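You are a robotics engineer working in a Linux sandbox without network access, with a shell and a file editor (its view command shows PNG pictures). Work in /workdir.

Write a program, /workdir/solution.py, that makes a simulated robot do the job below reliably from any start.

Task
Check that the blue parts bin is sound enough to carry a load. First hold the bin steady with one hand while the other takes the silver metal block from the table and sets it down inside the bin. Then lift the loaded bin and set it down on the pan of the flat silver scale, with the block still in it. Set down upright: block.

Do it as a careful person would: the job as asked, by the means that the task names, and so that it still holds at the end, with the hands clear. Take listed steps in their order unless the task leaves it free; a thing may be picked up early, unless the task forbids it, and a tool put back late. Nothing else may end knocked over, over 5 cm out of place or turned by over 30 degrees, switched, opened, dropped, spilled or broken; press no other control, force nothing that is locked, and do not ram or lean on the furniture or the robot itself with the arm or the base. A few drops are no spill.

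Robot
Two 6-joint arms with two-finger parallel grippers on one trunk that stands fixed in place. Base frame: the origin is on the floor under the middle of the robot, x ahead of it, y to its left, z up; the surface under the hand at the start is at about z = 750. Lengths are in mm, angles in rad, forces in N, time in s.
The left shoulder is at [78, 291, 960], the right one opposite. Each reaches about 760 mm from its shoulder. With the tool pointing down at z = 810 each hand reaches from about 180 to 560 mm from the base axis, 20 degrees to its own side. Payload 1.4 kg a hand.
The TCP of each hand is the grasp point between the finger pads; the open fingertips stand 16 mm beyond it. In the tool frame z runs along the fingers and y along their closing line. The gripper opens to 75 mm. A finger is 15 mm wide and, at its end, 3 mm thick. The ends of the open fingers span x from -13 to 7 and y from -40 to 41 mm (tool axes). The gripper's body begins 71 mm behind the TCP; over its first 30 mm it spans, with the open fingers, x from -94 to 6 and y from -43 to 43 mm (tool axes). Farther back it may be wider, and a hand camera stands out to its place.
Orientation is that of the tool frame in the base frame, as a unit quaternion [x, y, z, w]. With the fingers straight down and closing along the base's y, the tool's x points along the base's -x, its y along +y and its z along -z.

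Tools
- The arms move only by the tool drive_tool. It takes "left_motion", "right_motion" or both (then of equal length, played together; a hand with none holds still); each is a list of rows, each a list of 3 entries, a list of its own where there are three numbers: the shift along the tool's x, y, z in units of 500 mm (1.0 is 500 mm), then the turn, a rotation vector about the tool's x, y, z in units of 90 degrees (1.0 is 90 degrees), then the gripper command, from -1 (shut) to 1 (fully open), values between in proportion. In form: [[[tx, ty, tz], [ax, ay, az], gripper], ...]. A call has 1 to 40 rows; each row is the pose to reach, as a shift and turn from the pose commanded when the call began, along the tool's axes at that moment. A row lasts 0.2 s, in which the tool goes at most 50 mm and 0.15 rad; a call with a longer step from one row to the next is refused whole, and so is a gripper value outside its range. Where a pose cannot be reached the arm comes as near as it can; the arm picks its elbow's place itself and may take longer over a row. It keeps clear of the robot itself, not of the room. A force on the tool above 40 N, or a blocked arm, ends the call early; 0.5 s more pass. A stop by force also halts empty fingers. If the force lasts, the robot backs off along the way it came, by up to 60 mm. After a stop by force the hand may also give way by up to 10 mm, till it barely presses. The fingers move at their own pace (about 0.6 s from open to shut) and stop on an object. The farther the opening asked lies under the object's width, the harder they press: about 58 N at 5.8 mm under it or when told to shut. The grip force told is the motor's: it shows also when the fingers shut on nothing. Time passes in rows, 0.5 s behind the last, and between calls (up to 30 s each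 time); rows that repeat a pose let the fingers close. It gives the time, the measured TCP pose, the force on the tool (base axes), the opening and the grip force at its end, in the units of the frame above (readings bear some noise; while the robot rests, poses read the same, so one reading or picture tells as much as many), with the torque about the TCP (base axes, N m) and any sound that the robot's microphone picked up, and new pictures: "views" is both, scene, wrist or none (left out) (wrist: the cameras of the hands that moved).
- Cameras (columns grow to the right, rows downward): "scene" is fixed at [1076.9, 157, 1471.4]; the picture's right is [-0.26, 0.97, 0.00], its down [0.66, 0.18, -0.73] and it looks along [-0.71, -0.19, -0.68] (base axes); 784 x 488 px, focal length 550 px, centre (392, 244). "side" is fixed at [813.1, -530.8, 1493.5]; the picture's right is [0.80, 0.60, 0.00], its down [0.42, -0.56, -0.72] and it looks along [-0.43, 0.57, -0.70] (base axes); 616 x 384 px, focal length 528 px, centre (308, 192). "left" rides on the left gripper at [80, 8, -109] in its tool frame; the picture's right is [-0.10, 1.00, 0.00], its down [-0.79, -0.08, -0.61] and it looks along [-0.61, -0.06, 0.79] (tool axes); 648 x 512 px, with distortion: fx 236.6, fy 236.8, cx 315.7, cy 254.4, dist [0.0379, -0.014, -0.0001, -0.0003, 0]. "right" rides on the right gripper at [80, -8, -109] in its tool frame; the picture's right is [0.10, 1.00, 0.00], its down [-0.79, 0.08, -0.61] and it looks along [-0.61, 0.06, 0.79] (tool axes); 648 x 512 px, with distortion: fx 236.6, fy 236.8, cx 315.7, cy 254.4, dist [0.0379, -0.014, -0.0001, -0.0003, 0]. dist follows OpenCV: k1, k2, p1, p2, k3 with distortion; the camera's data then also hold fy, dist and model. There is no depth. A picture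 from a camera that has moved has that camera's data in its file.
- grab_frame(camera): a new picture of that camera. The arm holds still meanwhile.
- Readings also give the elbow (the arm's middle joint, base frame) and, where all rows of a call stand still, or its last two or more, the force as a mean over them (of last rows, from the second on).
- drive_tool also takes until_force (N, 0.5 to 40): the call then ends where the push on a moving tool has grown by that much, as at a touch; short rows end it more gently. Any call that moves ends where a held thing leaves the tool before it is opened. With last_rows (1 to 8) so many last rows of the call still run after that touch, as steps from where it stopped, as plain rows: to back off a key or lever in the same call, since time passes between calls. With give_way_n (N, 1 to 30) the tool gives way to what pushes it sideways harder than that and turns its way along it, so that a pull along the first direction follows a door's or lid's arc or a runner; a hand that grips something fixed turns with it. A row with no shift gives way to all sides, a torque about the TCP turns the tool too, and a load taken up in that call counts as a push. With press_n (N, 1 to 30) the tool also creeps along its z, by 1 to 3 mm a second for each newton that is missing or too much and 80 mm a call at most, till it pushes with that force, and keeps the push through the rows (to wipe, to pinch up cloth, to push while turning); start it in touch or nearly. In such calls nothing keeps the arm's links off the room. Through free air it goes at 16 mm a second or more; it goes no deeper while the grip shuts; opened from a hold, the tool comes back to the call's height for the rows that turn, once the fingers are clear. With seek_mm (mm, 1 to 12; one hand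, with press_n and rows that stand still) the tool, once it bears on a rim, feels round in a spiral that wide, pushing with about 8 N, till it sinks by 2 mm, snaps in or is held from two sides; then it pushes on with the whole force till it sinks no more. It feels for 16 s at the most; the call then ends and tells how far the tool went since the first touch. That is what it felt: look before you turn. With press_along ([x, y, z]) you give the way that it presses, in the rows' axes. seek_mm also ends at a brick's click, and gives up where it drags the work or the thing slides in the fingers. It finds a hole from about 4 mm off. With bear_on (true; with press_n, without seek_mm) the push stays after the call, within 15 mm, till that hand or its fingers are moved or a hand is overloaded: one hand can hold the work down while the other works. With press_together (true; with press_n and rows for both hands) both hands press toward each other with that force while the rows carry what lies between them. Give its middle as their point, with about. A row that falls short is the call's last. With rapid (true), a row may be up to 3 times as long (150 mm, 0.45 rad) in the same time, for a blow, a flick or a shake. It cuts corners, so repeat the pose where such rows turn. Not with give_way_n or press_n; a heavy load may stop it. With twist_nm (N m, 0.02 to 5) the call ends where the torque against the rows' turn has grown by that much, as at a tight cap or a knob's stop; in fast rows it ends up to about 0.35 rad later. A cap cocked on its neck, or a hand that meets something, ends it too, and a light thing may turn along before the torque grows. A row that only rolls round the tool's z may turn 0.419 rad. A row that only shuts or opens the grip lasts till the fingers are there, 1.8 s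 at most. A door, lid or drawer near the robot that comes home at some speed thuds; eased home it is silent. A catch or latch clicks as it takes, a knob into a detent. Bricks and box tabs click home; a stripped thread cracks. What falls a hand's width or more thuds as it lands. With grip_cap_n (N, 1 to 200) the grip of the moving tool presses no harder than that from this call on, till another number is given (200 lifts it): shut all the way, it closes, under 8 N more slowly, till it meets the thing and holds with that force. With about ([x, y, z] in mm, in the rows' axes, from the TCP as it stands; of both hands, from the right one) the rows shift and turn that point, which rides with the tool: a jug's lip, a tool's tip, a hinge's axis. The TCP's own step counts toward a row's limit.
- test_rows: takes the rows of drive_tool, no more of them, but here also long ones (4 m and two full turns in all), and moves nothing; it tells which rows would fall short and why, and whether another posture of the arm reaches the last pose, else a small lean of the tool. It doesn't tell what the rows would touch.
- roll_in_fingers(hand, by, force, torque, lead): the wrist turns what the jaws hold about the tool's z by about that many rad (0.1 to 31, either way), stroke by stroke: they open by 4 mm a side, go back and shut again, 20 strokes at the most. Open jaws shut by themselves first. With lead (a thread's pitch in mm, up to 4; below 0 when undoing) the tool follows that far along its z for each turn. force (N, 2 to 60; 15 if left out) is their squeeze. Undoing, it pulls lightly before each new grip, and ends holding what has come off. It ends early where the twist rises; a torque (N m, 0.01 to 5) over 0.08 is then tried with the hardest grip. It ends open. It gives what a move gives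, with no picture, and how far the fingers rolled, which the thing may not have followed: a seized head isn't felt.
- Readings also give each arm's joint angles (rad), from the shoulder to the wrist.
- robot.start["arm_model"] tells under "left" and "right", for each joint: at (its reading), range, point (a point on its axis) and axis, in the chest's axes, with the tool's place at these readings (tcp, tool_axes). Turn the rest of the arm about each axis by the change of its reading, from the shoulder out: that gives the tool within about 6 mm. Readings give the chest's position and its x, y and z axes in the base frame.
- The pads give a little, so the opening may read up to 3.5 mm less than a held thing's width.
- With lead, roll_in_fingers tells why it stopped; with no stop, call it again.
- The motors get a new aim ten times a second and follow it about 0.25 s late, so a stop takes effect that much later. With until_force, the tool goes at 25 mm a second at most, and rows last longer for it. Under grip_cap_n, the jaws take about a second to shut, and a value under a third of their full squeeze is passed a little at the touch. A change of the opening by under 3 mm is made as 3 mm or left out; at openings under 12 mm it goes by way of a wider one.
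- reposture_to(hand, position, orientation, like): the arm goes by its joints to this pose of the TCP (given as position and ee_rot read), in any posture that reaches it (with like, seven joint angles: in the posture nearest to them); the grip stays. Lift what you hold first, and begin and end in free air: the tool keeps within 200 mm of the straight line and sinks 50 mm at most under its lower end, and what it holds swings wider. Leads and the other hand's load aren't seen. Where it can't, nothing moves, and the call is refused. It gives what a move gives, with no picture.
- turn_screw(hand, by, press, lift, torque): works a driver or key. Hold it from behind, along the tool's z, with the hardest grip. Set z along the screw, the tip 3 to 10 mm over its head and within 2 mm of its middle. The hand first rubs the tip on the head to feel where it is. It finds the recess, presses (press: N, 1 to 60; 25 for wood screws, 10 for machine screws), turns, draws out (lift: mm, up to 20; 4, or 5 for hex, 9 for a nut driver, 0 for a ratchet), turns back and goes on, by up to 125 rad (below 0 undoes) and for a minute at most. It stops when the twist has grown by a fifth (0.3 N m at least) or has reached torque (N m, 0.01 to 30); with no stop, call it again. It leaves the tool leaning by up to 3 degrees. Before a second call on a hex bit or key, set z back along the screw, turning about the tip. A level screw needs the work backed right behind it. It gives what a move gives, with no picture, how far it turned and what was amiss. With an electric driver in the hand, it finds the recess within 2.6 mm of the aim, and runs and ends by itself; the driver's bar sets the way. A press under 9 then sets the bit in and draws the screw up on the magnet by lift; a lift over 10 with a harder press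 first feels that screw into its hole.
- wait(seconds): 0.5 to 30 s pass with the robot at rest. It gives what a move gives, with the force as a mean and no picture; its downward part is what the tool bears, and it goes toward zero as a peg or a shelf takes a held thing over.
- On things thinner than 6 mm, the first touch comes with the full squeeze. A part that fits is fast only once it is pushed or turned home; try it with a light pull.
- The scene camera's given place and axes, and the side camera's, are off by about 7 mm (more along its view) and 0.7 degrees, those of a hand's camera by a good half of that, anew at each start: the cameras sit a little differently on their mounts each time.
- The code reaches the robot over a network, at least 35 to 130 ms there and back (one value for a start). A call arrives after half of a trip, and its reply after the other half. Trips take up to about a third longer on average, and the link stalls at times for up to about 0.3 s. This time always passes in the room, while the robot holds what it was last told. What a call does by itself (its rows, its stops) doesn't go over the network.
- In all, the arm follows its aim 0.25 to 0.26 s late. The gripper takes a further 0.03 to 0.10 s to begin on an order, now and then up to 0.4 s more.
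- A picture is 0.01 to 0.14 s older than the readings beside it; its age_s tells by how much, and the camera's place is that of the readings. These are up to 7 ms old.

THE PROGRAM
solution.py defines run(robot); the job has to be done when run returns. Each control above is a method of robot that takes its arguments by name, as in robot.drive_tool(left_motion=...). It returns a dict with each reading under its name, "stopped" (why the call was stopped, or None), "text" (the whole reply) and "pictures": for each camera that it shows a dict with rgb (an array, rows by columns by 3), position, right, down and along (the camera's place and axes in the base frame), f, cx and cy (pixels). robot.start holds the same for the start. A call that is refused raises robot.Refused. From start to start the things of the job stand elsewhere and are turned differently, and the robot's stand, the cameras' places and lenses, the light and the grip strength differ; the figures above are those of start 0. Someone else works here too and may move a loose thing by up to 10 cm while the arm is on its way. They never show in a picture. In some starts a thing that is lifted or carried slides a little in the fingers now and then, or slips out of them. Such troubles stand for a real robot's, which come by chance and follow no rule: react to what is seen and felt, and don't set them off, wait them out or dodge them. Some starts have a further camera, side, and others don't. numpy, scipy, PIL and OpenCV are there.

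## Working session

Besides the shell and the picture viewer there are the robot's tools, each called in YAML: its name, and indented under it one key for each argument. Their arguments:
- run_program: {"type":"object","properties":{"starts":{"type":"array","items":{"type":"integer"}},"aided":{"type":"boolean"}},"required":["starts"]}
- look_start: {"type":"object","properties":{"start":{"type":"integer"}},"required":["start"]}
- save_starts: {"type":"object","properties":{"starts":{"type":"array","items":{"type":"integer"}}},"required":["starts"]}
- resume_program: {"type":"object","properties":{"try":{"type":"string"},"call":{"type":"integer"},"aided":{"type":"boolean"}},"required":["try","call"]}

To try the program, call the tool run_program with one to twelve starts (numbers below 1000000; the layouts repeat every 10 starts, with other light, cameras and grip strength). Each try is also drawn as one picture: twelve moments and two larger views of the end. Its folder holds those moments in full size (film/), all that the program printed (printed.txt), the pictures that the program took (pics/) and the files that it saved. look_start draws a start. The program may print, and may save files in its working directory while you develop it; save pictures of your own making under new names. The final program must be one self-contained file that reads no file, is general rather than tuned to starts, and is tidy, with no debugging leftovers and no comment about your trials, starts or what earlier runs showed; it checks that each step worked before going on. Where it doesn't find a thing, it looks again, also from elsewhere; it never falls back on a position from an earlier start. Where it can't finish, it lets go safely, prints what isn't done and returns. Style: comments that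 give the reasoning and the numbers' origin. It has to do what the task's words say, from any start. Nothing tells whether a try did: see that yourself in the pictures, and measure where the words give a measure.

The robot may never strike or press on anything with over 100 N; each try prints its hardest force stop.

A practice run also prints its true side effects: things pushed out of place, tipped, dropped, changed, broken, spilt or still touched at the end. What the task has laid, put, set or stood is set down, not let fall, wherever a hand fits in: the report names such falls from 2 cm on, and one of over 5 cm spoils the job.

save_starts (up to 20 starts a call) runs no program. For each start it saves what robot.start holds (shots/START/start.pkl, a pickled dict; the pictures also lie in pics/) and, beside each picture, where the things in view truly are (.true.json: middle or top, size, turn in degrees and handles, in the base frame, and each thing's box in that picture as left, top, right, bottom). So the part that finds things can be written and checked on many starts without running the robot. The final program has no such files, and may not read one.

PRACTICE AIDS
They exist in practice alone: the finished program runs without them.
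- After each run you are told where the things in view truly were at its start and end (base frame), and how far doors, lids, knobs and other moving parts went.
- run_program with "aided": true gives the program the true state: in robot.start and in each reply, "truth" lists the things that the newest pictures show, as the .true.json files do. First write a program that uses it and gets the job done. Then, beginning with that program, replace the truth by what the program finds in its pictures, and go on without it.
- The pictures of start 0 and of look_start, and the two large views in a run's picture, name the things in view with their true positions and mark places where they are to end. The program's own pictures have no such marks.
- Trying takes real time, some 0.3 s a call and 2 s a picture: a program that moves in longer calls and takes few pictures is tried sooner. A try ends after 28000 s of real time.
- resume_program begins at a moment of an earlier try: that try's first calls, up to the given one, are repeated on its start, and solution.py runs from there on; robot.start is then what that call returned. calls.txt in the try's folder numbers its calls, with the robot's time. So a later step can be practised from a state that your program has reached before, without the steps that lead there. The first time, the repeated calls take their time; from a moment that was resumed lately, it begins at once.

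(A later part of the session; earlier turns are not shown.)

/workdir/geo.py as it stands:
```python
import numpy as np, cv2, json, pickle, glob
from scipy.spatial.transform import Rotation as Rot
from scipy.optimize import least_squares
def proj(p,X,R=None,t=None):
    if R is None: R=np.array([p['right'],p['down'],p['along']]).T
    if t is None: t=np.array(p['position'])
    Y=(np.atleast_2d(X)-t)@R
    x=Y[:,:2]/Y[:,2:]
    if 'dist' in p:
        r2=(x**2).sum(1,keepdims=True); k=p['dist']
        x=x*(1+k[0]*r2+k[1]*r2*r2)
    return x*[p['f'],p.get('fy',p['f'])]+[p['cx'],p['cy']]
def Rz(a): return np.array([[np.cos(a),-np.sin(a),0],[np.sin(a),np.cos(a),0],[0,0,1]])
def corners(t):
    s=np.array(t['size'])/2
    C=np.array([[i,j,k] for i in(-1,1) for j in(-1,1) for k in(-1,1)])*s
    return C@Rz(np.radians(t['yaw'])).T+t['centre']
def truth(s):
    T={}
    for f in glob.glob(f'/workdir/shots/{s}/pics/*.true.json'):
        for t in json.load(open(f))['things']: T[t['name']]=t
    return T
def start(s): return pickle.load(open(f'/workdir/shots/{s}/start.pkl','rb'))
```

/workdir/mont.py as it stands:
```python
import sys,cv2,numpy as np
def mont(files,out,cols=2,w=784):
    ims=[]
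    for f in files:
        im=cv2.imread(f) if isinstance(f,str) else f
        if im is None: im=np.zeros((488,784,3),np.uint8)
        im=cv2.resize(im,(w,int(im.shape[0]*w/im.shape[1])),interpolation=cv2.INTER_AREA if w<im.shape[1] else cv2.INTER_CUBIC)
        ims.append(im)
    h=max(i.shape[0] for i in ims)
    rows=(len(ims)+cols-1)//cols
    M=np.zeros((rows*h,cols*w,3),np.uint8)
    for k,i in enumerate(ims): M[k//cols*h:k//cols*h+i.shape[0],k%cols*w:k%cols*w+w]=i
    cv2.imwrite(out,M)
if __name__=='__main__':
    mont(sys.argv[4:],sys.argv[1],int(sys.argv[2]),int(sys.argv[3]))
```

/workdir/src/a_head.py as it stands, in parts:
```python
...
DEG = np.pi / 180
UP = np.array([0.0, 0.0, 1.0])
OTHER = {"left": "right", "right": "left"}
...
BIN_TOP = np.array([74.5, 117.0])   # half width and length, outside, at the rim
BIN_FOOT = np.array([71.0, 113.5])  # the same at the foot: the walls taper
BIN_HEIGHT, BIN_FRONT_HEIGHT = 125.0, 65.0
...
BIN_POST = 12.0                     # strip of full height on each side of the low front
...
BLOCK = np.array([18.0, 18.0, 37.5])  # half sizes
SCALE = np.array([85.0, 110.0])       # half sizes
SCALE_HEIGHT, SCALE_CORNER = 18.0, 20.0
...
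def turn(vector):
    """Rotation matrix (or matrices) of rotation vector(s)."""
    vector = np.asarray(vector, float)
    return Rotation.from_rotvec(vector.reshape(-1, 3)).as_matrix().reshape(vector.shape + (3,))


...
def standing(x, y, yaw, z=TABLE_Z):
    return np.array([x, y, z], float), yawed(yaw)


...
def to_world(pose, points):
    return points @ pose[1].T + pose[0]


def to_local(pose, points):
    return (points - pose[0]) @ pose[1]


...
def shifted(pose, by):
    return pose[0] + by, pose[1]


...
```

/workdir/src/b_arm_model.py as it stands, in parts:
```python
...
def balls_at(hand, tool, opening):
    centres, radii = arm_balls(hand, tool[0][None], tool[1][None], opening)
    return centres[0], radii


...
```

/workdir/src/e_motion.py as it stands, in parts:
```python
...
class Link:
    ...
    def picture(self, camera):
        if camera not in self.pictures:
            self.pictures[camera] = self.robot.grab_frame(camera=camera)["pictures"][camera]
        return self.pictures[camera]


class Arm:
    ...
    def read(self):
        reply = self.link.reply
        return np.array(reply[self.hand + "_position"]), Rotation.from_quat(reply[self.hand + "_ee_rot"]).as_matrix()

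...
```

View /workdir/v/a.png

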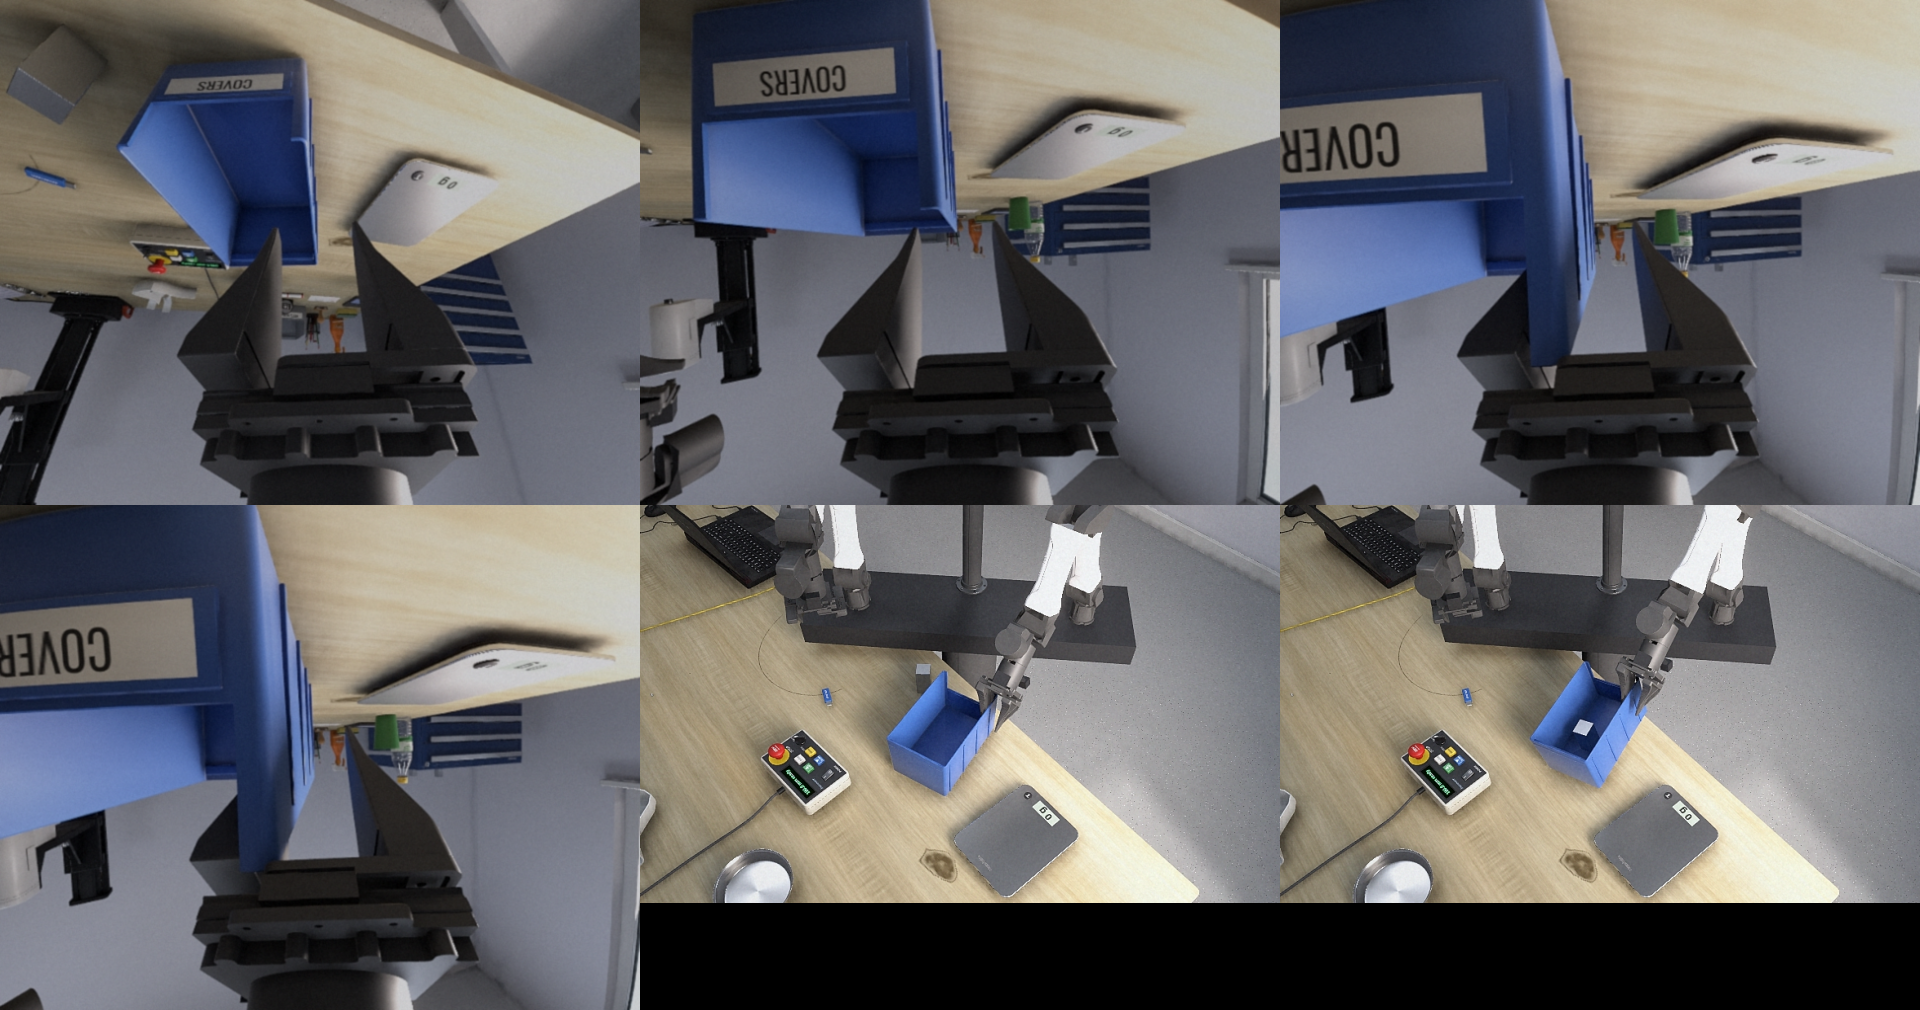

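```bash
cd /workdir; python3 mont.py v/a.png 5 390 shots/{0,1,2,3,4,5,6,7,8,9}/pics/000_right.png runs/004_start{1,3,4,6,8}/pics/006_right.png runs/004_start{1,3,4,6,8}/pics/007_right.png
```

```text
[ WARN:0@0.177] global loadsave.cpp:275 findDecoder imread_('runs/004_start6/pics/006_right.png'): can't open/read file: check file path/integrity
```

View /workdir/v/a.png

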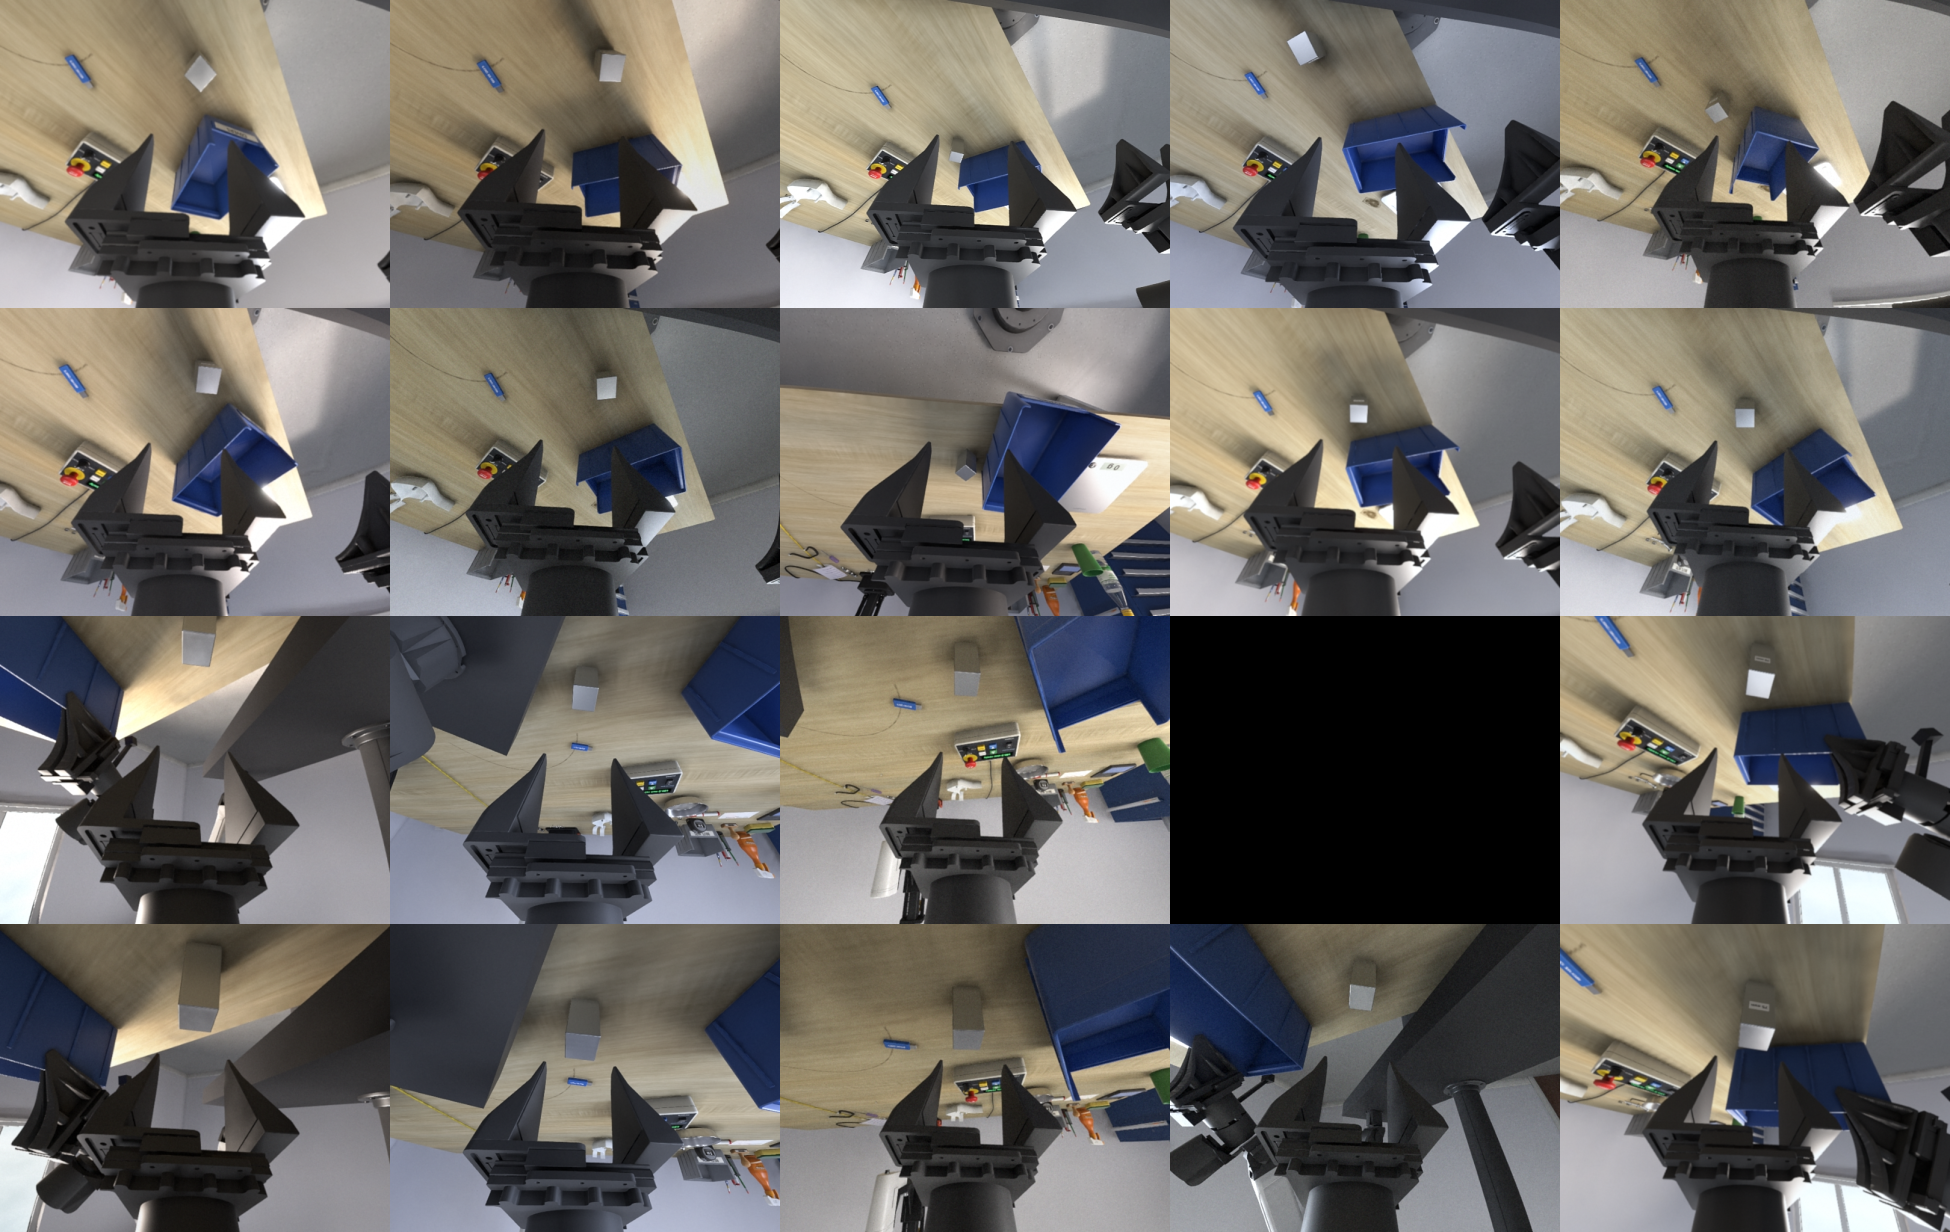

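save_starts:
  starts: [20,21,22,23,24,25,26,27,28,29,30,31,32,33,34,35,36,37,38,39]

```text
shots/20: start.pkl, pics/000_scene.true.json, pics/000_right.true.json, pics/000_left.true.json, pics/000_side.true.json
shots/21: start.pkl, pics/000_scene.true.json, pics/000_right.true.json, pics/000_left.true.json, pics/000_side.true.json
shots/22: start.pkl, pics/000_scene.true.json, pics/000_right.true.json, pics/000_left.true.json, pics/000_side.true.json
shots/23: start.pkl, pics/000_scene.true.json, pics/000_right.true.json, pics/000_left.true.json, pics/000_side.true.json
shots/24: start.pkl, pics/000_scene.true.json, pics/000_right.true.json, pics/000_left.true.json, pics/000_side.true.json
shots/25: start.pkl, pics/000_scene.true.json, pics/000_right.true.json, pics/000_left.true.json, pics/000_side.true.json
shots/26: start.pkl, pics/000_scene.true.json, pics/000_right.true.json, pics/000_left.true.json, pics/000_side.true.json
shots/27: start.pkl, pics/000_scene.true.json, pics/000_right.true.json, pics/000_left.true.json, pics/000_side.true.json
shots/28: start.pkl, pics/000_scene.true.json, pics/000_right.true.json, pics/000_left.true.json, pics/000_side.true.json
shots/29: start.pkl, pics/000_scene.true.json, pics/000_right.true.json, pics/000_left.true.json, pics/000_side.true.json
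shots/30: start.pkl, pics/000_scene.true.json, pics/000_right.true.json, pics/000_left.true.json, pics/000_side.true.json
shots/31: start.pkl, pics/000_scene.true.json, pics/000_right.true.json, pics/000_left.true.json, pics/000_side.true.json
shots/32: start.pkl, pics/000_scene.true.json, pics/000_right.true.json, pics/000_left.true.json, pics/000_side.true.json
shots/33: start.pkl, pics/000_scene.true.json, pics/000_right.true.json, pics/000_left.true.json, pics/000_side.true.json
shots/34: start.pkl, pics/000_scene.true.json, pics/000_right.true.json, pics/000_left.true.json, pics/000_side.true.json
shots/35: start.pkl, pics/000_scene.true.json, pics/000_right.true.json, pics/000_left.true.json, pics/000_side.true.json
shots/36: start.pkl, pics/000_scene.true.json, pics/000_right.true.json, pics/000_left.true.json, pics/000_side.true.json
shots/37: start.pkl, pics/000_scene.true.json, pics/000_right.true.json, pics/000_left.true.json, pics/000_side.true.json
shots/38: start.pkl, pics/000_scene.true.json, pics/000_right.true.json, pics/000_left.true.json, pics/000_side.true.json
shots/39: start.pkl, pics/000_scene.true.json, pics/000_right.true.json, pics/000_left.true.json, pics/000_side.true.json
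```

```bash
cd /workdir; cat > src/d_vision.py <<'EOF'


# ---------------------------------------------------------------- seeing

def sample(image, pixels):
    """Bilinear values of a one-channel image at an array of (column, row)."""
    return map_coordinates(image, [pixels[..., 1], pixels[..., 0]], order=1, mode="nearest")


def corrected(pose, error, pivot):
    """The pose after a small correction: a shift, and a turn about pivot (six numbers)."""
    axes = turn(error[3:])
    return pivot + axes @ (pose[0] - pivot) + error[:3], axes @ pose[1]


def spread(shift, angle):
    return np.r_[[shift] * 3, [angle] * 3]


class View:
    """A picture, the camera that took it, and how far that camera is off its given pose."""

    def __init__(self, picture, error, leeway, pivot=None):
        self.given = np.array(picture["position"]), np.array([picture[k] for k in ("right", "down", "along")]).T
        self.error, self.leeway = np.array(error), leeway
        self.pivot = self.given[0] if pivot is None else pivot
        self.focal = np.array([picture["f"], picture.get("fy", picture["f"])])
        self.centre = np.array([picture["cx"], picture["cy"]])
        self.distortion = np.array(picture.get("dist", np.zeros(5)), float)
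        rgb = cv2.GaussianBlur(np.asarray(picture["rgb"], np.float32), (0, 0), 0.8)
        self.size = np.array(rgb.shape[1::-1])
        self.light = np.log(rgb.mean(2) + 15)
        # One number parts the three materials in light and in shade: the wooden table
        # is at 0.12 to 0.3, bare metal near 0 and the bin at -0.3 to -0.6.
        self.warmth = (rgb[..., 0] - rgb[..., 2]) / (rgb[..., 0] + rgb[..., 2] + 20)
        self.blue = np.clip((-self.warmth - 0.12) / 0.2, 0, 1)
        self.open = np.ones(self.light.shape, bool)  # where nothing known stands in the way

    @property
    def pose(self):
        return corrected(self.given, self.error, self.pivot)

    def project(self, points, pose=None):
        q = to_local(pose or self.pose, points)
        flat = q[..., :2] / np.maximum(q[..., 2:], 1e-3)  # what is behind lands far outside
        r2 = np.minimum((flat**2).sum(-1, keepdims=True), 3.5)  # the picture's corners are at 3.1
        return flat * (1 + r2 * (self.distortion[0] + r2 * self.distortion[1])) * self.focal + self.centre

    def rays(self, pixels):
        """Unit vectors along the lines of sight of these pixels."""
        flat = cv2.undistortPoints(((pixels - self.centre) / self.focal).reshape(-1, 1, 2), np.eye(3), self.distortion)
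        rays = np.c_[flat[:, 0], np.ones(len(flat))] @ self.pose[1].T
        return rays / np.linalg.norm(rays, axis=1, keepdims=True)

    def grid(self, step=4):
        return np.stack(np.meshgrid(*[np.arange(step / 2, n, step) for n in self.size]), axis=-1)

    def hide(self, centres, radii):
        """Leave out what these balls cover."""
        pixels, centres = self.grid(), centres - self.pose[0]
        reach2 = (centres**2).sum(1) - radii**2
        covered = (self.rays(pixels) @ centres[reach2 > 0].T > np.sqrt(reach2[reach2 > 0])).any(1)
        covered = cv2.resize(covered.reshape(pixels.shape[:2]).astype(np.uint8), tuple(self.size))
        self.open &= covered == 0

    def look_up(self, image, pixels):
        """Nearest values of an image; zero outside the picture and behind the robot."""
        column, row = (np.clip(pixels[..., k] + 1.5, 0, self.size[k] + 1).astype(int) for k in (0, 1))
        return np.pad(image * self.open, 1)[row, column]

    def shows(self, pixels):
        return self.look_up(self.open, pixels)

    def channels(self, shape):
        """The images in which a thing's edges show, scaled so that a clear edge is a step of 0.3 or more."""
        return [self.blue] if shape is BIN_SHAPE else [self.light, 3 * self.warmth]

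    def grain(self, shape, blur):
        """Per pixel, a complex number whose angle is twice that of the edge there; its size is 1 at a clear edge."""
        total, energy = 0, 0
        for image in self.channels(shape):
            image = cv2.GaussianBlur(image, (0, 0), blur)
            slope = (cv2.Sobel(image, -1, 0, 1) + 1j * cv2.Sobel(image, -1, 1, 0)) * blur / 8
            total, energy = total - slope**2, energy + np.abs(slope) ** 2
        return total / (energy + 0.04**2)


class Shape:
    """Points along a thing's edges, each with the edge's direction and the normals of the two faces there."""

    def __init__(self, edges, step):
        rows = []
        for start, end, *normals in edges:
            way = np.subtract(end, start)
            length = np.linalg.norm(way)
            count = max(round(length / step), 1)
            rows += [(start + way * (k + 0.5) / count, way / length, *normals) for k in range(count)]
        self.points, self.directions, *self.normals = np.array(rows, float).transpose(1, 0, 2)


def box_edges(corner):
    """The twelve edges of a box; corner gives the corner that belongs to three signs."""
    edges = []
    for axis, first, second in itertools.product(range(3), (-1, 1), (-1, 1)):
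        along, a, b = np.roll(np.eye(3), -axis, axis=0)
        a, b = first * a, second * b
        edges.append((corner(a + b - along), corner(a + b + along), a, b))
    return edges


def bin_point(x, y, z, inset=0.0):
    """The point of the bin's outside at height z; x and y run from -1 to 1."""
    half = BIN_FOOT + (BIN_TOP - BIN_FOOT) * z / BIN_HEIGHT
    return np.array([x * (half[0] - inset), y * half[1], z])


def bin_model():
    """The bin's edges, and its walls as quadrilaterals."""
    top, low = BIN_HEIGHT, BIN_FRONT_HEIGHT
    edges = [edge for edge in box_edges(lambda s: bin_point(s[0], s[1], top * (s[2] > 0)))
             if not (edge[2][1] < 0 and edge[3][2] > 0)]  # no rim over the front
    edges.append((bin_point(-1, -1, low, BIN_POST), bin_point(1, -1, low, BIN_POST), (0, -1, 0), UP))
    walls = [[bin_point(x, y, 0) for x, y in ((-1, -1), (1, -1), (1, 1), (-1, 1))]]
    for y, high in ((-1, low), (1, top)):
        walls.append([bin_point(x, y, z) for x, z in ((-1, 0), (1, 0), (1, high), (-1, high))])
    for x in (-1, 1):
        post = [bin_point(x, -1, z, inset) for z, inset in ((low, BIN_POST), (top, BIN_POST), (top, 0), (low, 0))]
        walls += [post, [bin_point(x, y, z) for y, z in ((-1, 0), (1, 0), (1, top), (-1, top))]]
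        edges.append((post[0], post[1], (0, -1, 0), UP))
    return Shape(edges, 12), np.array(walls)


def scale_model():
    """The straight parts of the edge of the scale's plate."""
    edges = []
    for normal, along in ((np.roll([s, 0], k), np.roll([0, 1], k)) for s in (-1, 1) for k in (0, 1)):
        start, end = (np.r_[normal * SCALE + s * along * (SCALE - SCALE_CORNER), SCALE_HEIGHT] for s in (-1, 1))
        edges.append((start, end, UP, UP))
    return Shape(edges, 12)


BIN_SHAPE, BIN_WALLS = bin_model()
SCALE_SHAPE = scale_model()
BLOCK_SHAPE = Shape(box_edges(lambda signs: signs * BLOCK), 7)


def bin_hits(bin_pose, eye, rays):
    """For each ray from eye, after how many of its lengths it meets the bin (inf if it does not)."""
    eye, rays = to_local(bin_pose, eye), rays @ bin_pose[1]
    corners = BIN_WALLS - eye
    normals = np.cross(corners[:, 1] - corners[:, 0], corners[:, 2] - corners[:, 1])
    sides = np.einsum("wck,nk->nwc", np.cross(corners, np.roll(corners, -1, axis=1)), rays)
    depth = (normals * corners[:, 0]).sum(1) / (rays @ normals.T + 1e-9)
    inside = (sides > 0).all(2) | (sides < 0).all(2)
    return np.where(inside & (depth > 0), depth, np.inf).min(1)


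def edge_scores(view, shape, places, axes, blur):
    """For arrays of poses, how much of the thing's visible edges the picture shows (1 at best)."""
    grain, scores = view.grain(shape, blur), []
    for first in range(0, len(places), 4000):  # in batches, to bound the memory
        place, back = places[first:first + 4000, None], axes[first:first + 4000].transpose(0, 2, 1)
        points = place + shape.points @ back
        sight = (view.pose[0] - place) @ back.transpose(0, 2, 1) - shape.points
        a, b = ((sight * normals).sum(2) > 0 for normals in shape.normals)
        pixels = view.project(points)
        way = (view.project(points + shape.directions @ back) - pixels) @ [1, 1j]
        # Within the bin all is blue, so only its outline counts.
        length = np.minimum(np.abs(way), 5) * (a ^ b if shape is BIN_SHAPE else a | b)
        match = (view.look_up(grain, pixels) * np.exp(-2j * np.angle(way))).real
        # A hidden edge is neither for nor against a pose; it counts half as a missing one.
        scores.append((match * length).sum(1) / ((1 + view.shows(pixels)) / 2 * length + 1e-6).sum(1))
    return np.concatenate(scores)


def find_edges(view, shape, pose, reach, cover):
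    """Look across the thing's visible edges, up to reach pixels each way, for the edge in the picture.

    Gives the points looked from (thing's frame), the direction across, the pixel found and its weight.
    """
    eye, points = view.pose[0], to_world(pose, shape.points)
    if shape is BIN_SHAPE:
        # On the outline, a ray passing 2 mm aside meets the bin on one side only.
        aside = np.cross(points - eye, shape.directions @ pose[1].T)
        aside *= 2 / np.linalg.norm(aside, axis=1, keepdims=True)
        a, b = (np.isfinite(bin_hits(pose, eye, points + s * aside - eye)) for s in (1, -1))
        used, sign = a ^ b, np.where(a, 1, -1)
    else:
        sight = to_local(pose, eye) - shape.points
        used, sign = np.any([(sight * normals).sum(1) > 0 for normals in shape.normals], axis=0), 1
        if cover is not None:
            used &= bin_hits(cover, eye, points - eye) > 1
    pixels = view.project(points)
    way = view.project(points + shape.directions @ pose[1].T) - pixels
    across = (sign * [-way[:, 1], way[:, 0]] if np.isscalar(sign) else sign * np.array([-way[:, 1], way[:, 0]]))
    across = np.array(across).T / (np.linalg.norm(way, axis=1, keepdims=True) + 1e-9)
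    used &= view.shows(pixels - 3 * across) & view.shows(pixels + 3 * across)
    pixels, across = pixels[used], across[used]

    offsets = np.arange(-reach - 1.0, reach + 1.1, 0.5)
    line = pixels[:, None] + offsets[:, None] * across[:, None]
    profiles = np.array([sample(image, line) for image in view.channels(shape)])
    steps = profiles[..., 4:] - profiles[..., :-4]
    strength = np.maximum(steps[0], 0) if shape is BIN_SHAPE else np.linalg.norm(steps, axis=0)
    strength *= view.shows(line[:, 2:-2])
    peaks = np.pad((strength[:, 1:-1] >= strength[:, :-2]) & (strength[:, 1:-1] > strength[:, 2:]), ((0, 0), (1, 1)))
    clear = peaks * strength**2 / (strength**2 + 0.1**2)
    best = (clear * np.exp(-(offsets[2:-2] / reach) ** 2)).argmax(1)
    rows = np.arange(len(best))
    return shape.points[used], across, line[rows, best + 2], clear[rows, best]


def fit(things, views, reaches=(8, 6, 4, 3, 3), cover=None):
    """Move things and cameras, each within its leeway, till the edges lie on those in the pictures.

    things are (shape, pose, leeway). Gives their poses and the share of each one's edges
    found in each view; the views keep their new errors. cover is a bin that may hide them.
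    """
    prior = np.array([np.zeros(6)] * len(things) + [view.expected for view in views])
    leeway = np.array([thing[2] for thing in things] + [view.leeway for view in views])
    state = np.array([np.zeros(6)] * len(things) + [view.error for view in views])
    shares = np.zeros((len(things), len(views)))
    for reach in reaches:
        normal, gradient = np.eye(state.size), ((prior - state) / leeway).ravel()
        for (t, (shape, start, _)), (v, view) in itertools.product(enumerate(things), enumerate(views, len(things))):
            local, across, found, weight = find_edges(view, shape, corrected(start, state[t], start[0]), reach, cover)

            def misses(change):
                points = to_world(corrected(start, state[t] + change[:6], start[0]), local)
                camera = corrected(view.given, state[v] + change[6:], view.pivot)
                return ((found - view.project(points, camera)) * across).sum(1)

            miss = misses(np.zeros(12))
            slopes = np.array([(miss - misses(change)) * 100 for change in np.diag(np.r_[leeway[t], leeway[v]]) / 100])
            shares[t, v - len(things)] = (weight * (np.abs(miss) < 1.6)).sum() / (len(miss) + 5)
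            # Far misses are mostly other edges. The errors of neighbouring points go together,
            # so each counts as good to 2 pixels only.
            weight = weight / (1 + (2 * miss / reach) ** 2) ** 2 / 2**2
            index = np.r_[6 * t:6 * t + 6, 6 * v:6 * v + 6]
            normal[np.ix_(index, index)] += slopes * weight @ slopes.T
            gradient[index] += slopes * weight @ miss
        state += np.linalg.solve(normal, gradient).reshape(-1, 6) * leeway
        for view, error in zip(views, state[len(things):]):
            view.error = error.copy()
    return [corrected(pose, error, pose[0]) for (_, pose, _), error in zip(things, state)], shares
EOF
python3 - <<'EOF'
import re
s=open('/workdir/src/d_vision.py').read()
s=s.replace("""        self.error, self.leeway = np.array(error), leeway
""","""        self.error, self.expected, self.leeway = np.array(error), np.array(error), leeway
""")
s=s.replace("""    across = (sign * [-way[:, 1], way[:, 0]] if np.isscalar(sign) else sign * np.array([-way[:, 1], way[:, 0]]))
    across = np.array(across).T / (np.linalg.norm(way, axis=1, keepdims=True) + 1e-9)
""","""    across = (sign * np.array([-way[:, 1], way[:, 0]]) / (np.linalg.norm(way, axis=1) + 1e-9)).T
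""")
open('/workdir/src/d_vision.py','w').write(s)
EOF
cat > dev.py <<'EOF'
import time,sys,pickle,glob
exec(''.join(open(f'/workdir/src/{n}.py').read() for n in('a_head','b_arm_model','c_plan','d_vision')))
from geo import truth,start
from mont import mont
np.set_printoptions(precision=1,suppress=True,linewidth=200)
def poses(T):
    b=T['blue parts bin']; k=T['short test block']; p=T['parts scale pan']
    sc=standing(*p['top'][:2],p['yaw']*DEG); sc=shifted(sc,-sc[1]@[0,17.5,0])
    return standing(*b['centre'][:2],b['yaw']*DEG),standing(*k['centre'][:2],k['yaw']*DEG,787.5),sc
def readp(r,h): return np.array(r[h+'_position']),Rotation.from_quat(r[h+'_ee_rot']).as_matrix()
def mkview(r,c):
    p=r['pictures'][c]
    v=View(p,np.zeros(6),spread(8,4*DEG),readp(r,c)[0]) if c in OTHER else View(p,np.zeros(6),spread(6,.6*DEG))
    for h in OTHER:
        ce,ra=balls_at(h,readp(r,h),r[h+'_opening']); v.hide(ce,ra+(7 if h==c else 15))
    v.rgb=p['rgb']; v.name=c
    return v
def draw(v,things,zoom=1,crop=None,cover=None,shade=True):
    im=np.ascontiguousarray(v.rgb[...,::-1]).copy()
    if shade: im[~v.open]=im[~v.open]*[1,.6,1]
    im=cv2.resize(im,None,fx=zoom,fy=zoom,interpolation=cv2.INTER_CUBIC)
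    for shape,pose in things:
        l,a,f,w=find_edges(v,shape,pose,3,cover)
        for q,ww in zip(v.project(to_world(pose,l)),w):
            cv2.circle(im,tuple(np.round((q+.5)*zoom-.5).astype(int).tolist()),1,(0,255,0) if ww>.5 else (0,0,255),-1)
    if crop is not None:
        c=np.clip(v.project(crop[0]),crop[1],v.size-crop[1]); a=((c-crop[1])*zoom).astype(int); n=int(2*crop[1]*zoom)
        im=im[a[1]:a[1]+n,a[0]:a[0]+n]
    return im
FIX=spread(1e-3,1e-6); FLAT=np.array([30,30,1e-3,1e-6,1e-6,.3])
EOF
cat > t1.py <<'EOF'
from dev import *
ims=[]
for s in range(40):
    r=start(s); B,K,S=poses(truth(s)); out=[]
    for c in('scene','side'):
        if c not in r['pictures']: continue
        v=mkview(r,c); t=time.time()
        fit([(BIN_SHAPE,B,FIX)],[v],(20,14,8,5,3))
        P,sh=fit([(BIN_SHAPE,B,FIX),(SCALE_SHAPE,S,FIX),(BLOCK_SHAPE,K,FIX)],[v],cover=B)
        out.append(f'{c} {v.error[:3]} {np.degrees(v.error[3:])} {(sh.ravel()*100).round()}')
        if s<6: ims.append(draw(v,[(BIN_SHAPE,B),(SCALE_SHAPE,S),(BLOCK_SHAPE,K)],2,(B[0]+[60,30,0],180),B))
    if s%3==0: print(s,*out)
mont(ims[:8],'v/a.png',4,480)
EOF
time python3 t1.py
```

```text
0 scene [-5.9 -3.4 -0.2] [ 0.2  0.3 -0.3] [91. 60. 61.] side [-0.6  0.7 -1.8] [-0.1  0.1  0.4] [64. 84. 69.]
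3 scene [ 2.2 -9.8  8.9] [-0.2 -0.2 -0.1] [75. 84. 57.] side [-1.8 -0.1 -3.3] [ 0.2 -0.4 -0.4] [75. 78. 72.]
6 scene [2.8 5.  5. ] [ 0.4 -0.3 -0. ] [79. 71. 75.] side [ 0.5 -3.4  4.7] [ 0.2  0.3 -0.2] [43. 84. 66.]
9 scene [-4.6 -1.4 -5.7] [-0.  -0.1  0.3] [72. 74. 69.] side [ 4.4  4.9 -1.5] [-0.4  0.  -0.2] [55. 77. 52.]
12 scene [0.3 9.6 7.9] [0.8 0.1 0.2] [69. 82. 75.] side [-0.8  3.5 -0.7] [ 0.2  0.  -0.1] [61. 83. 58.]
15 scene [1.1 3.7 5.1] [ 0.6 -0.2  0.5] [34. 86. 68.] side [-0.9  2.2  4.5] [0.1 0.3 0. ] [77. 85. 72.]
18 scene [-0.8 -2.1  5.2] [-0.3 -0.   0.3] [62. 79. 79.] side [ 2.9  3.4 -0.9] [-0.1 -0.2  0.2] [86. 81. 70.]
21 scene [-3.4  3.4 -0.5] [ 0.4 -0.  -0.7] [77. 58. 67.] side [ 5.1 -2.2  3. ] [-0.3 -0.1  0.5] [76. 64. 69.]
24 scene [-3.8 -0.1  3.1] [-0.2  0.8 -0.2] [67. 72. 76.] side [ 0.3 -0.8  1.3] [-0.2  0.  -0.1] [18. 74. 54.]
27 scene [ 2.  -7.1  1.9] [-0.5 -0.2  0.5] [59. 75. 69.] side [ 2.1 -3.5  0.3] [ 0.5 -0.2  0.1] [81. 73. 75.]
30 scene [ 8.2 -1.5  8.7] [ 0.2 -0.1  0.1] [47. 81. 63.] side [ 0.8 -2.1  7.2] [-0.1  0.2 -0. ] [38. 84. 65.]
33 scene [-1.6 -5.   2.2] [-0.4  0.5 -1. ] [38. 81. 63.] side [ 2.7 -2.1  0.6] [-0.4  0.3  0. ] [32. 77. 60.]
36 scene [-2.6  1.4 -5.1] [-0.4  0.5  0.7] [68. 68. 60.] side [-1.1 -2.1  0.3] [-0.4 -0.   0.1] [69. 63. 63.]
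39 scene [  2.6 -11.1  10.1] [-0.1 -0.3  0.1] [39. 71. 60.] side [0.2 3.9 9.1] [ 0.2  0.  -0.1] [88. 77. 64.]
real	0m5.402s
user	0m9.644s
sys	0m0.253s
```

View /workdir/v/a.png

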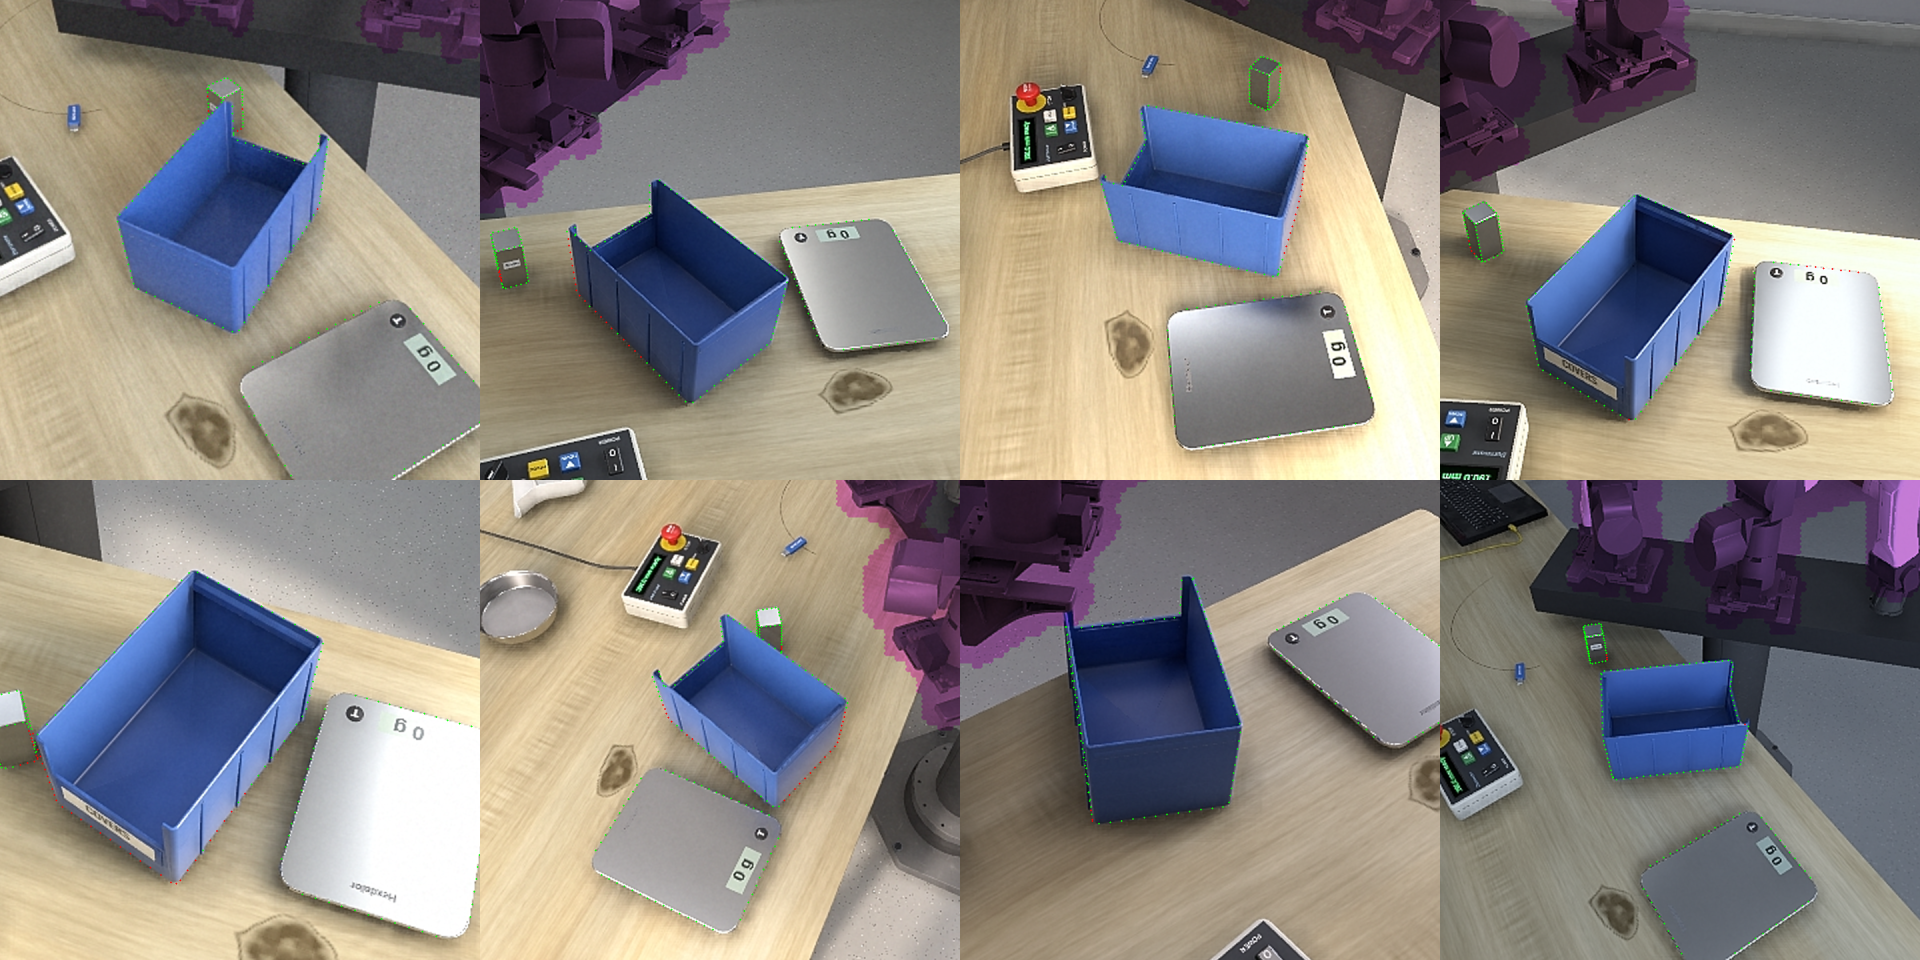

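```bash
cd /workdir; python3 - <<'EOF'
s=open('/workdir/src/d_vision.py').read()
s=s.replace("""        self.blue = np.clip((-self.warmth - 0.12) / 0.2, 0, 1)
""","""        self.blue = np.clip((-self.warmth - 0.12) / 0.2, 0, 1)
        # The same against the light of the neighbourhood: here a blurred edge stays in its place.
        self.chill = (rgb[..., 2] - rgb[..., 0]) / cv2.GaussianBlur(rgb[..., 0] + rgb[..., 2] + 20, (0, 0), 5)
""")
s=s.replace("""    def channels(self, shape):
        \"\"\"The images in which a thing's edges show, scaled so that a clear edge is a step of 0.3 or more.\"\"\"
        return [self.blue] if shape is BIN_SHAPE else [self.light, 3 * self.warmth]

""","")
s=s.replace("for image in self.channels(shape):\n            image = cv2","for image in [self.blue] if shape is BIN_SHAPE else [self.light, 3 * self.chill]:\n            image = cv2")
s=s.replace("""    profiles = np.array([sample(image, line) for image in view.channels(shape)])
    steps = profiles[..., 4:] - profiles[..., :-4]
    strength = np.maximum(steps[0], 0) if shape is BIN_SHAPE else np.linalg.norm(steps, axis=0)
""","""    light, chill = (profile[:, 4:] - profile[:, :-4] for profile in (sample(view.light, line), sample(view.chill, line)))
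    strength = np.hypot(light, 3 * chill)
    if shape is BIN_SHAPE:  # only a step from something else to blue will do
        before, after = (sample(view.blue, line[:, 2:-2] + s * across[:, None]) for s in (-3, 3))
        strength = 3 * np.maximum(chill, 0) * (after - before > 0.4)
""")
open('/workdir/src/d_vision.py','w').write(s)
EOF
cat >> dev.py <<'EOF'
def logs(pat='runs/004_*'):
    for d in sorted(glob.glob(pat)):
        T={}
        for tag,h,r in pickle.load(open(d+'/log.pkl','rb')):
            for t in r.get('truth',[]): T[t['name']]=t
            if r['pictures'] and h+'_position' in r: yield d[-7:],tag,h,r,dict(T)
EOF
cat > t2.py <<'EOF'
from dev import *
from collections import defaultdict
R=defaultdict(list); ims=[]
def cls(p):
    x,y,z=p; w,l=BIN_FOOT+(BIN_TOP-BIN_FOOT)*z/BIN_HEIGHT
    if z<1: return 'foot side' if abs(abs(x)-w)<.1 else 'foot '+'fb'[int(y>0)]
    if z>124.9: return 'rim side' if abs(abs(x)-w)<.1 else 'rim back'
    if abs(abs(x)-w)<.1: return 'corner '+'fb'[int(y>0)]+(' low' if z<62 else ' high')
    return 'front' if abs(z-BIN_FRONT_HEIGHT)<.1 else 'post'
def acc(kind,v,B):
    l,a,f,w=find_edges(v,BIN_SHAPE,B,4,None); P=to_world(B,l)
    m=((f-v.project(P))*a).sum(1)*to_local(v.pose,P)[:,2]/v.focal[0]
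    for p,mm,ww in zip(l,m,w):
        if ww>.5: R[kind,cls(p)].append(-mm)
for s in range(40):
    r=start(s); B,K,S=poses(truth(s))
    for c in('scene','side'):
        if c not in r['pictures']: print('no',c,s); continue
        v=mkview(r,c)
        fit([(BIN_SHAPE,B,FIX)],[v],(20,14,8,5,3))
        P,sh=fit([(BIN_SHAPE,B,FIX),(SCALE_SHAPE,S,FIX),(BLOCK_SHAPE,K,FIX)],[v],cover=B); acc('fixed',v,B)
for d,tag,h,r,T in logs():
    if tag in('look1','look2'):
        B,K,S=poses(T); v=mkview(r,h)
        P,sh=fit([(BIN_SHAPE,B,FIX)],[v],(45,35,25,14,8,5,3,3)); acc(tag,v,B)
        print(d,tag,v.error[:3],np.degrees(v.error[3:]),(sh.ravel()*100).round())
        ims.append(draw(v,[(BIN_SHAPE,B)])[:330])
for c in sorted({k[1] for k in R}): print(c,*['%s %.1f(%d)'%(k,np.median(R[k,c]) if R[k,c] else 0,len(R[k,c])) for k in('fixed','look1','look2')])
mont(ims[:12],'v/a.png',4,480)
EOF
time python3 t2.py
```

```text
_start1 look1 [-4.9 -2.1 -0.5] [-1.8 -2.  -0.4] [75.]
_start1 look2 [-5.6 -2.8  2.6] [-0.8 -2.7 -1. ] [81.]
start10 look1 [-6.8 -2.2 -6. ] [-3.7 -2.3  1.3] [60.]
start10 look2 [  3.1 -11.5   8.8] [-0.1 -2.4 -3.3] [55.]
_start3 look1 [ 1.7  2.6 -1.3] [ 0.1 -0.9 -0.9] [89.]
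_start3 look2 [ 0.6  2.8 -0. ] [ 0.7 -1.  -0.6] [89.]
_start4 look1 [-11.1  -0.2   0.1] [ 1.2  0.9 -2. ] [54.]
_start4 look2 [-9.6 -2.2 -0.8] [ 2.7  1.9 -0.1] [61.]
_start5 look1 [ -0.    1.6 -16.5] [-0.8  4.1  2. ] [68.]
_start5 look2 [  5.   -3.7 -17.2] [0.5 3.6 0.9] [77.]
_start6 look1 [ 1.  -2.6 -2.8] [-1.5 -0.9 -1.1] [82.]
_start6 look2 [-5.2  0.   2.6] [-0.5 -1.9 -0.2] [80.]
_start8 look1 [-2.5  9.3 -1.2] [-1.1  0.7  2.2] [71.]
_start8 look2 [-3.   8.1 -3.1] [-1.3  1.   0.9] [83.]
_start9 look1 [-13.1  -0.1   4.1] [-2.6 -3.8  2.2] [73.]
_start9 look2 [-15.7   4.6   4.3] [-2.7 -3.6  1.2] [76.]
corner b high fixed -0.9(383) look1 0.0(31) look2 0.0(29)
corner b low fixed -0.7(274) look1 0.0(15) look2 0.0(11)
corner f high fixed -1.1(333) look1 0.0(57) look2 0.0(60)
corner f low fixed -1.0(303) look1 -0.2(32) look2 0.0(28)
foot b fixed -1.3(250) look1 0.0(0) look2 0.0(0)
foot f fixed -1.1(212) look1 0.0(17) look2 0.0(0)
foot side fixed 0.0(1105) look1 0.0(74) look2 0.0(69)
front fixed 2.8(444) look1 0.0(27) look2 0.0(29)
post fixed 0.0(360) look1 -2.4(27) look2 -0.7(25)
rim back fixed 0.0(400) look1 -0.8(25) look2 0.0(53)
rim side fixed 0.0(1739) look1 0.0(312) look2 0.0(285)
real	0m6.838s
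user	0m12.491s
sys	0m0.452s
```

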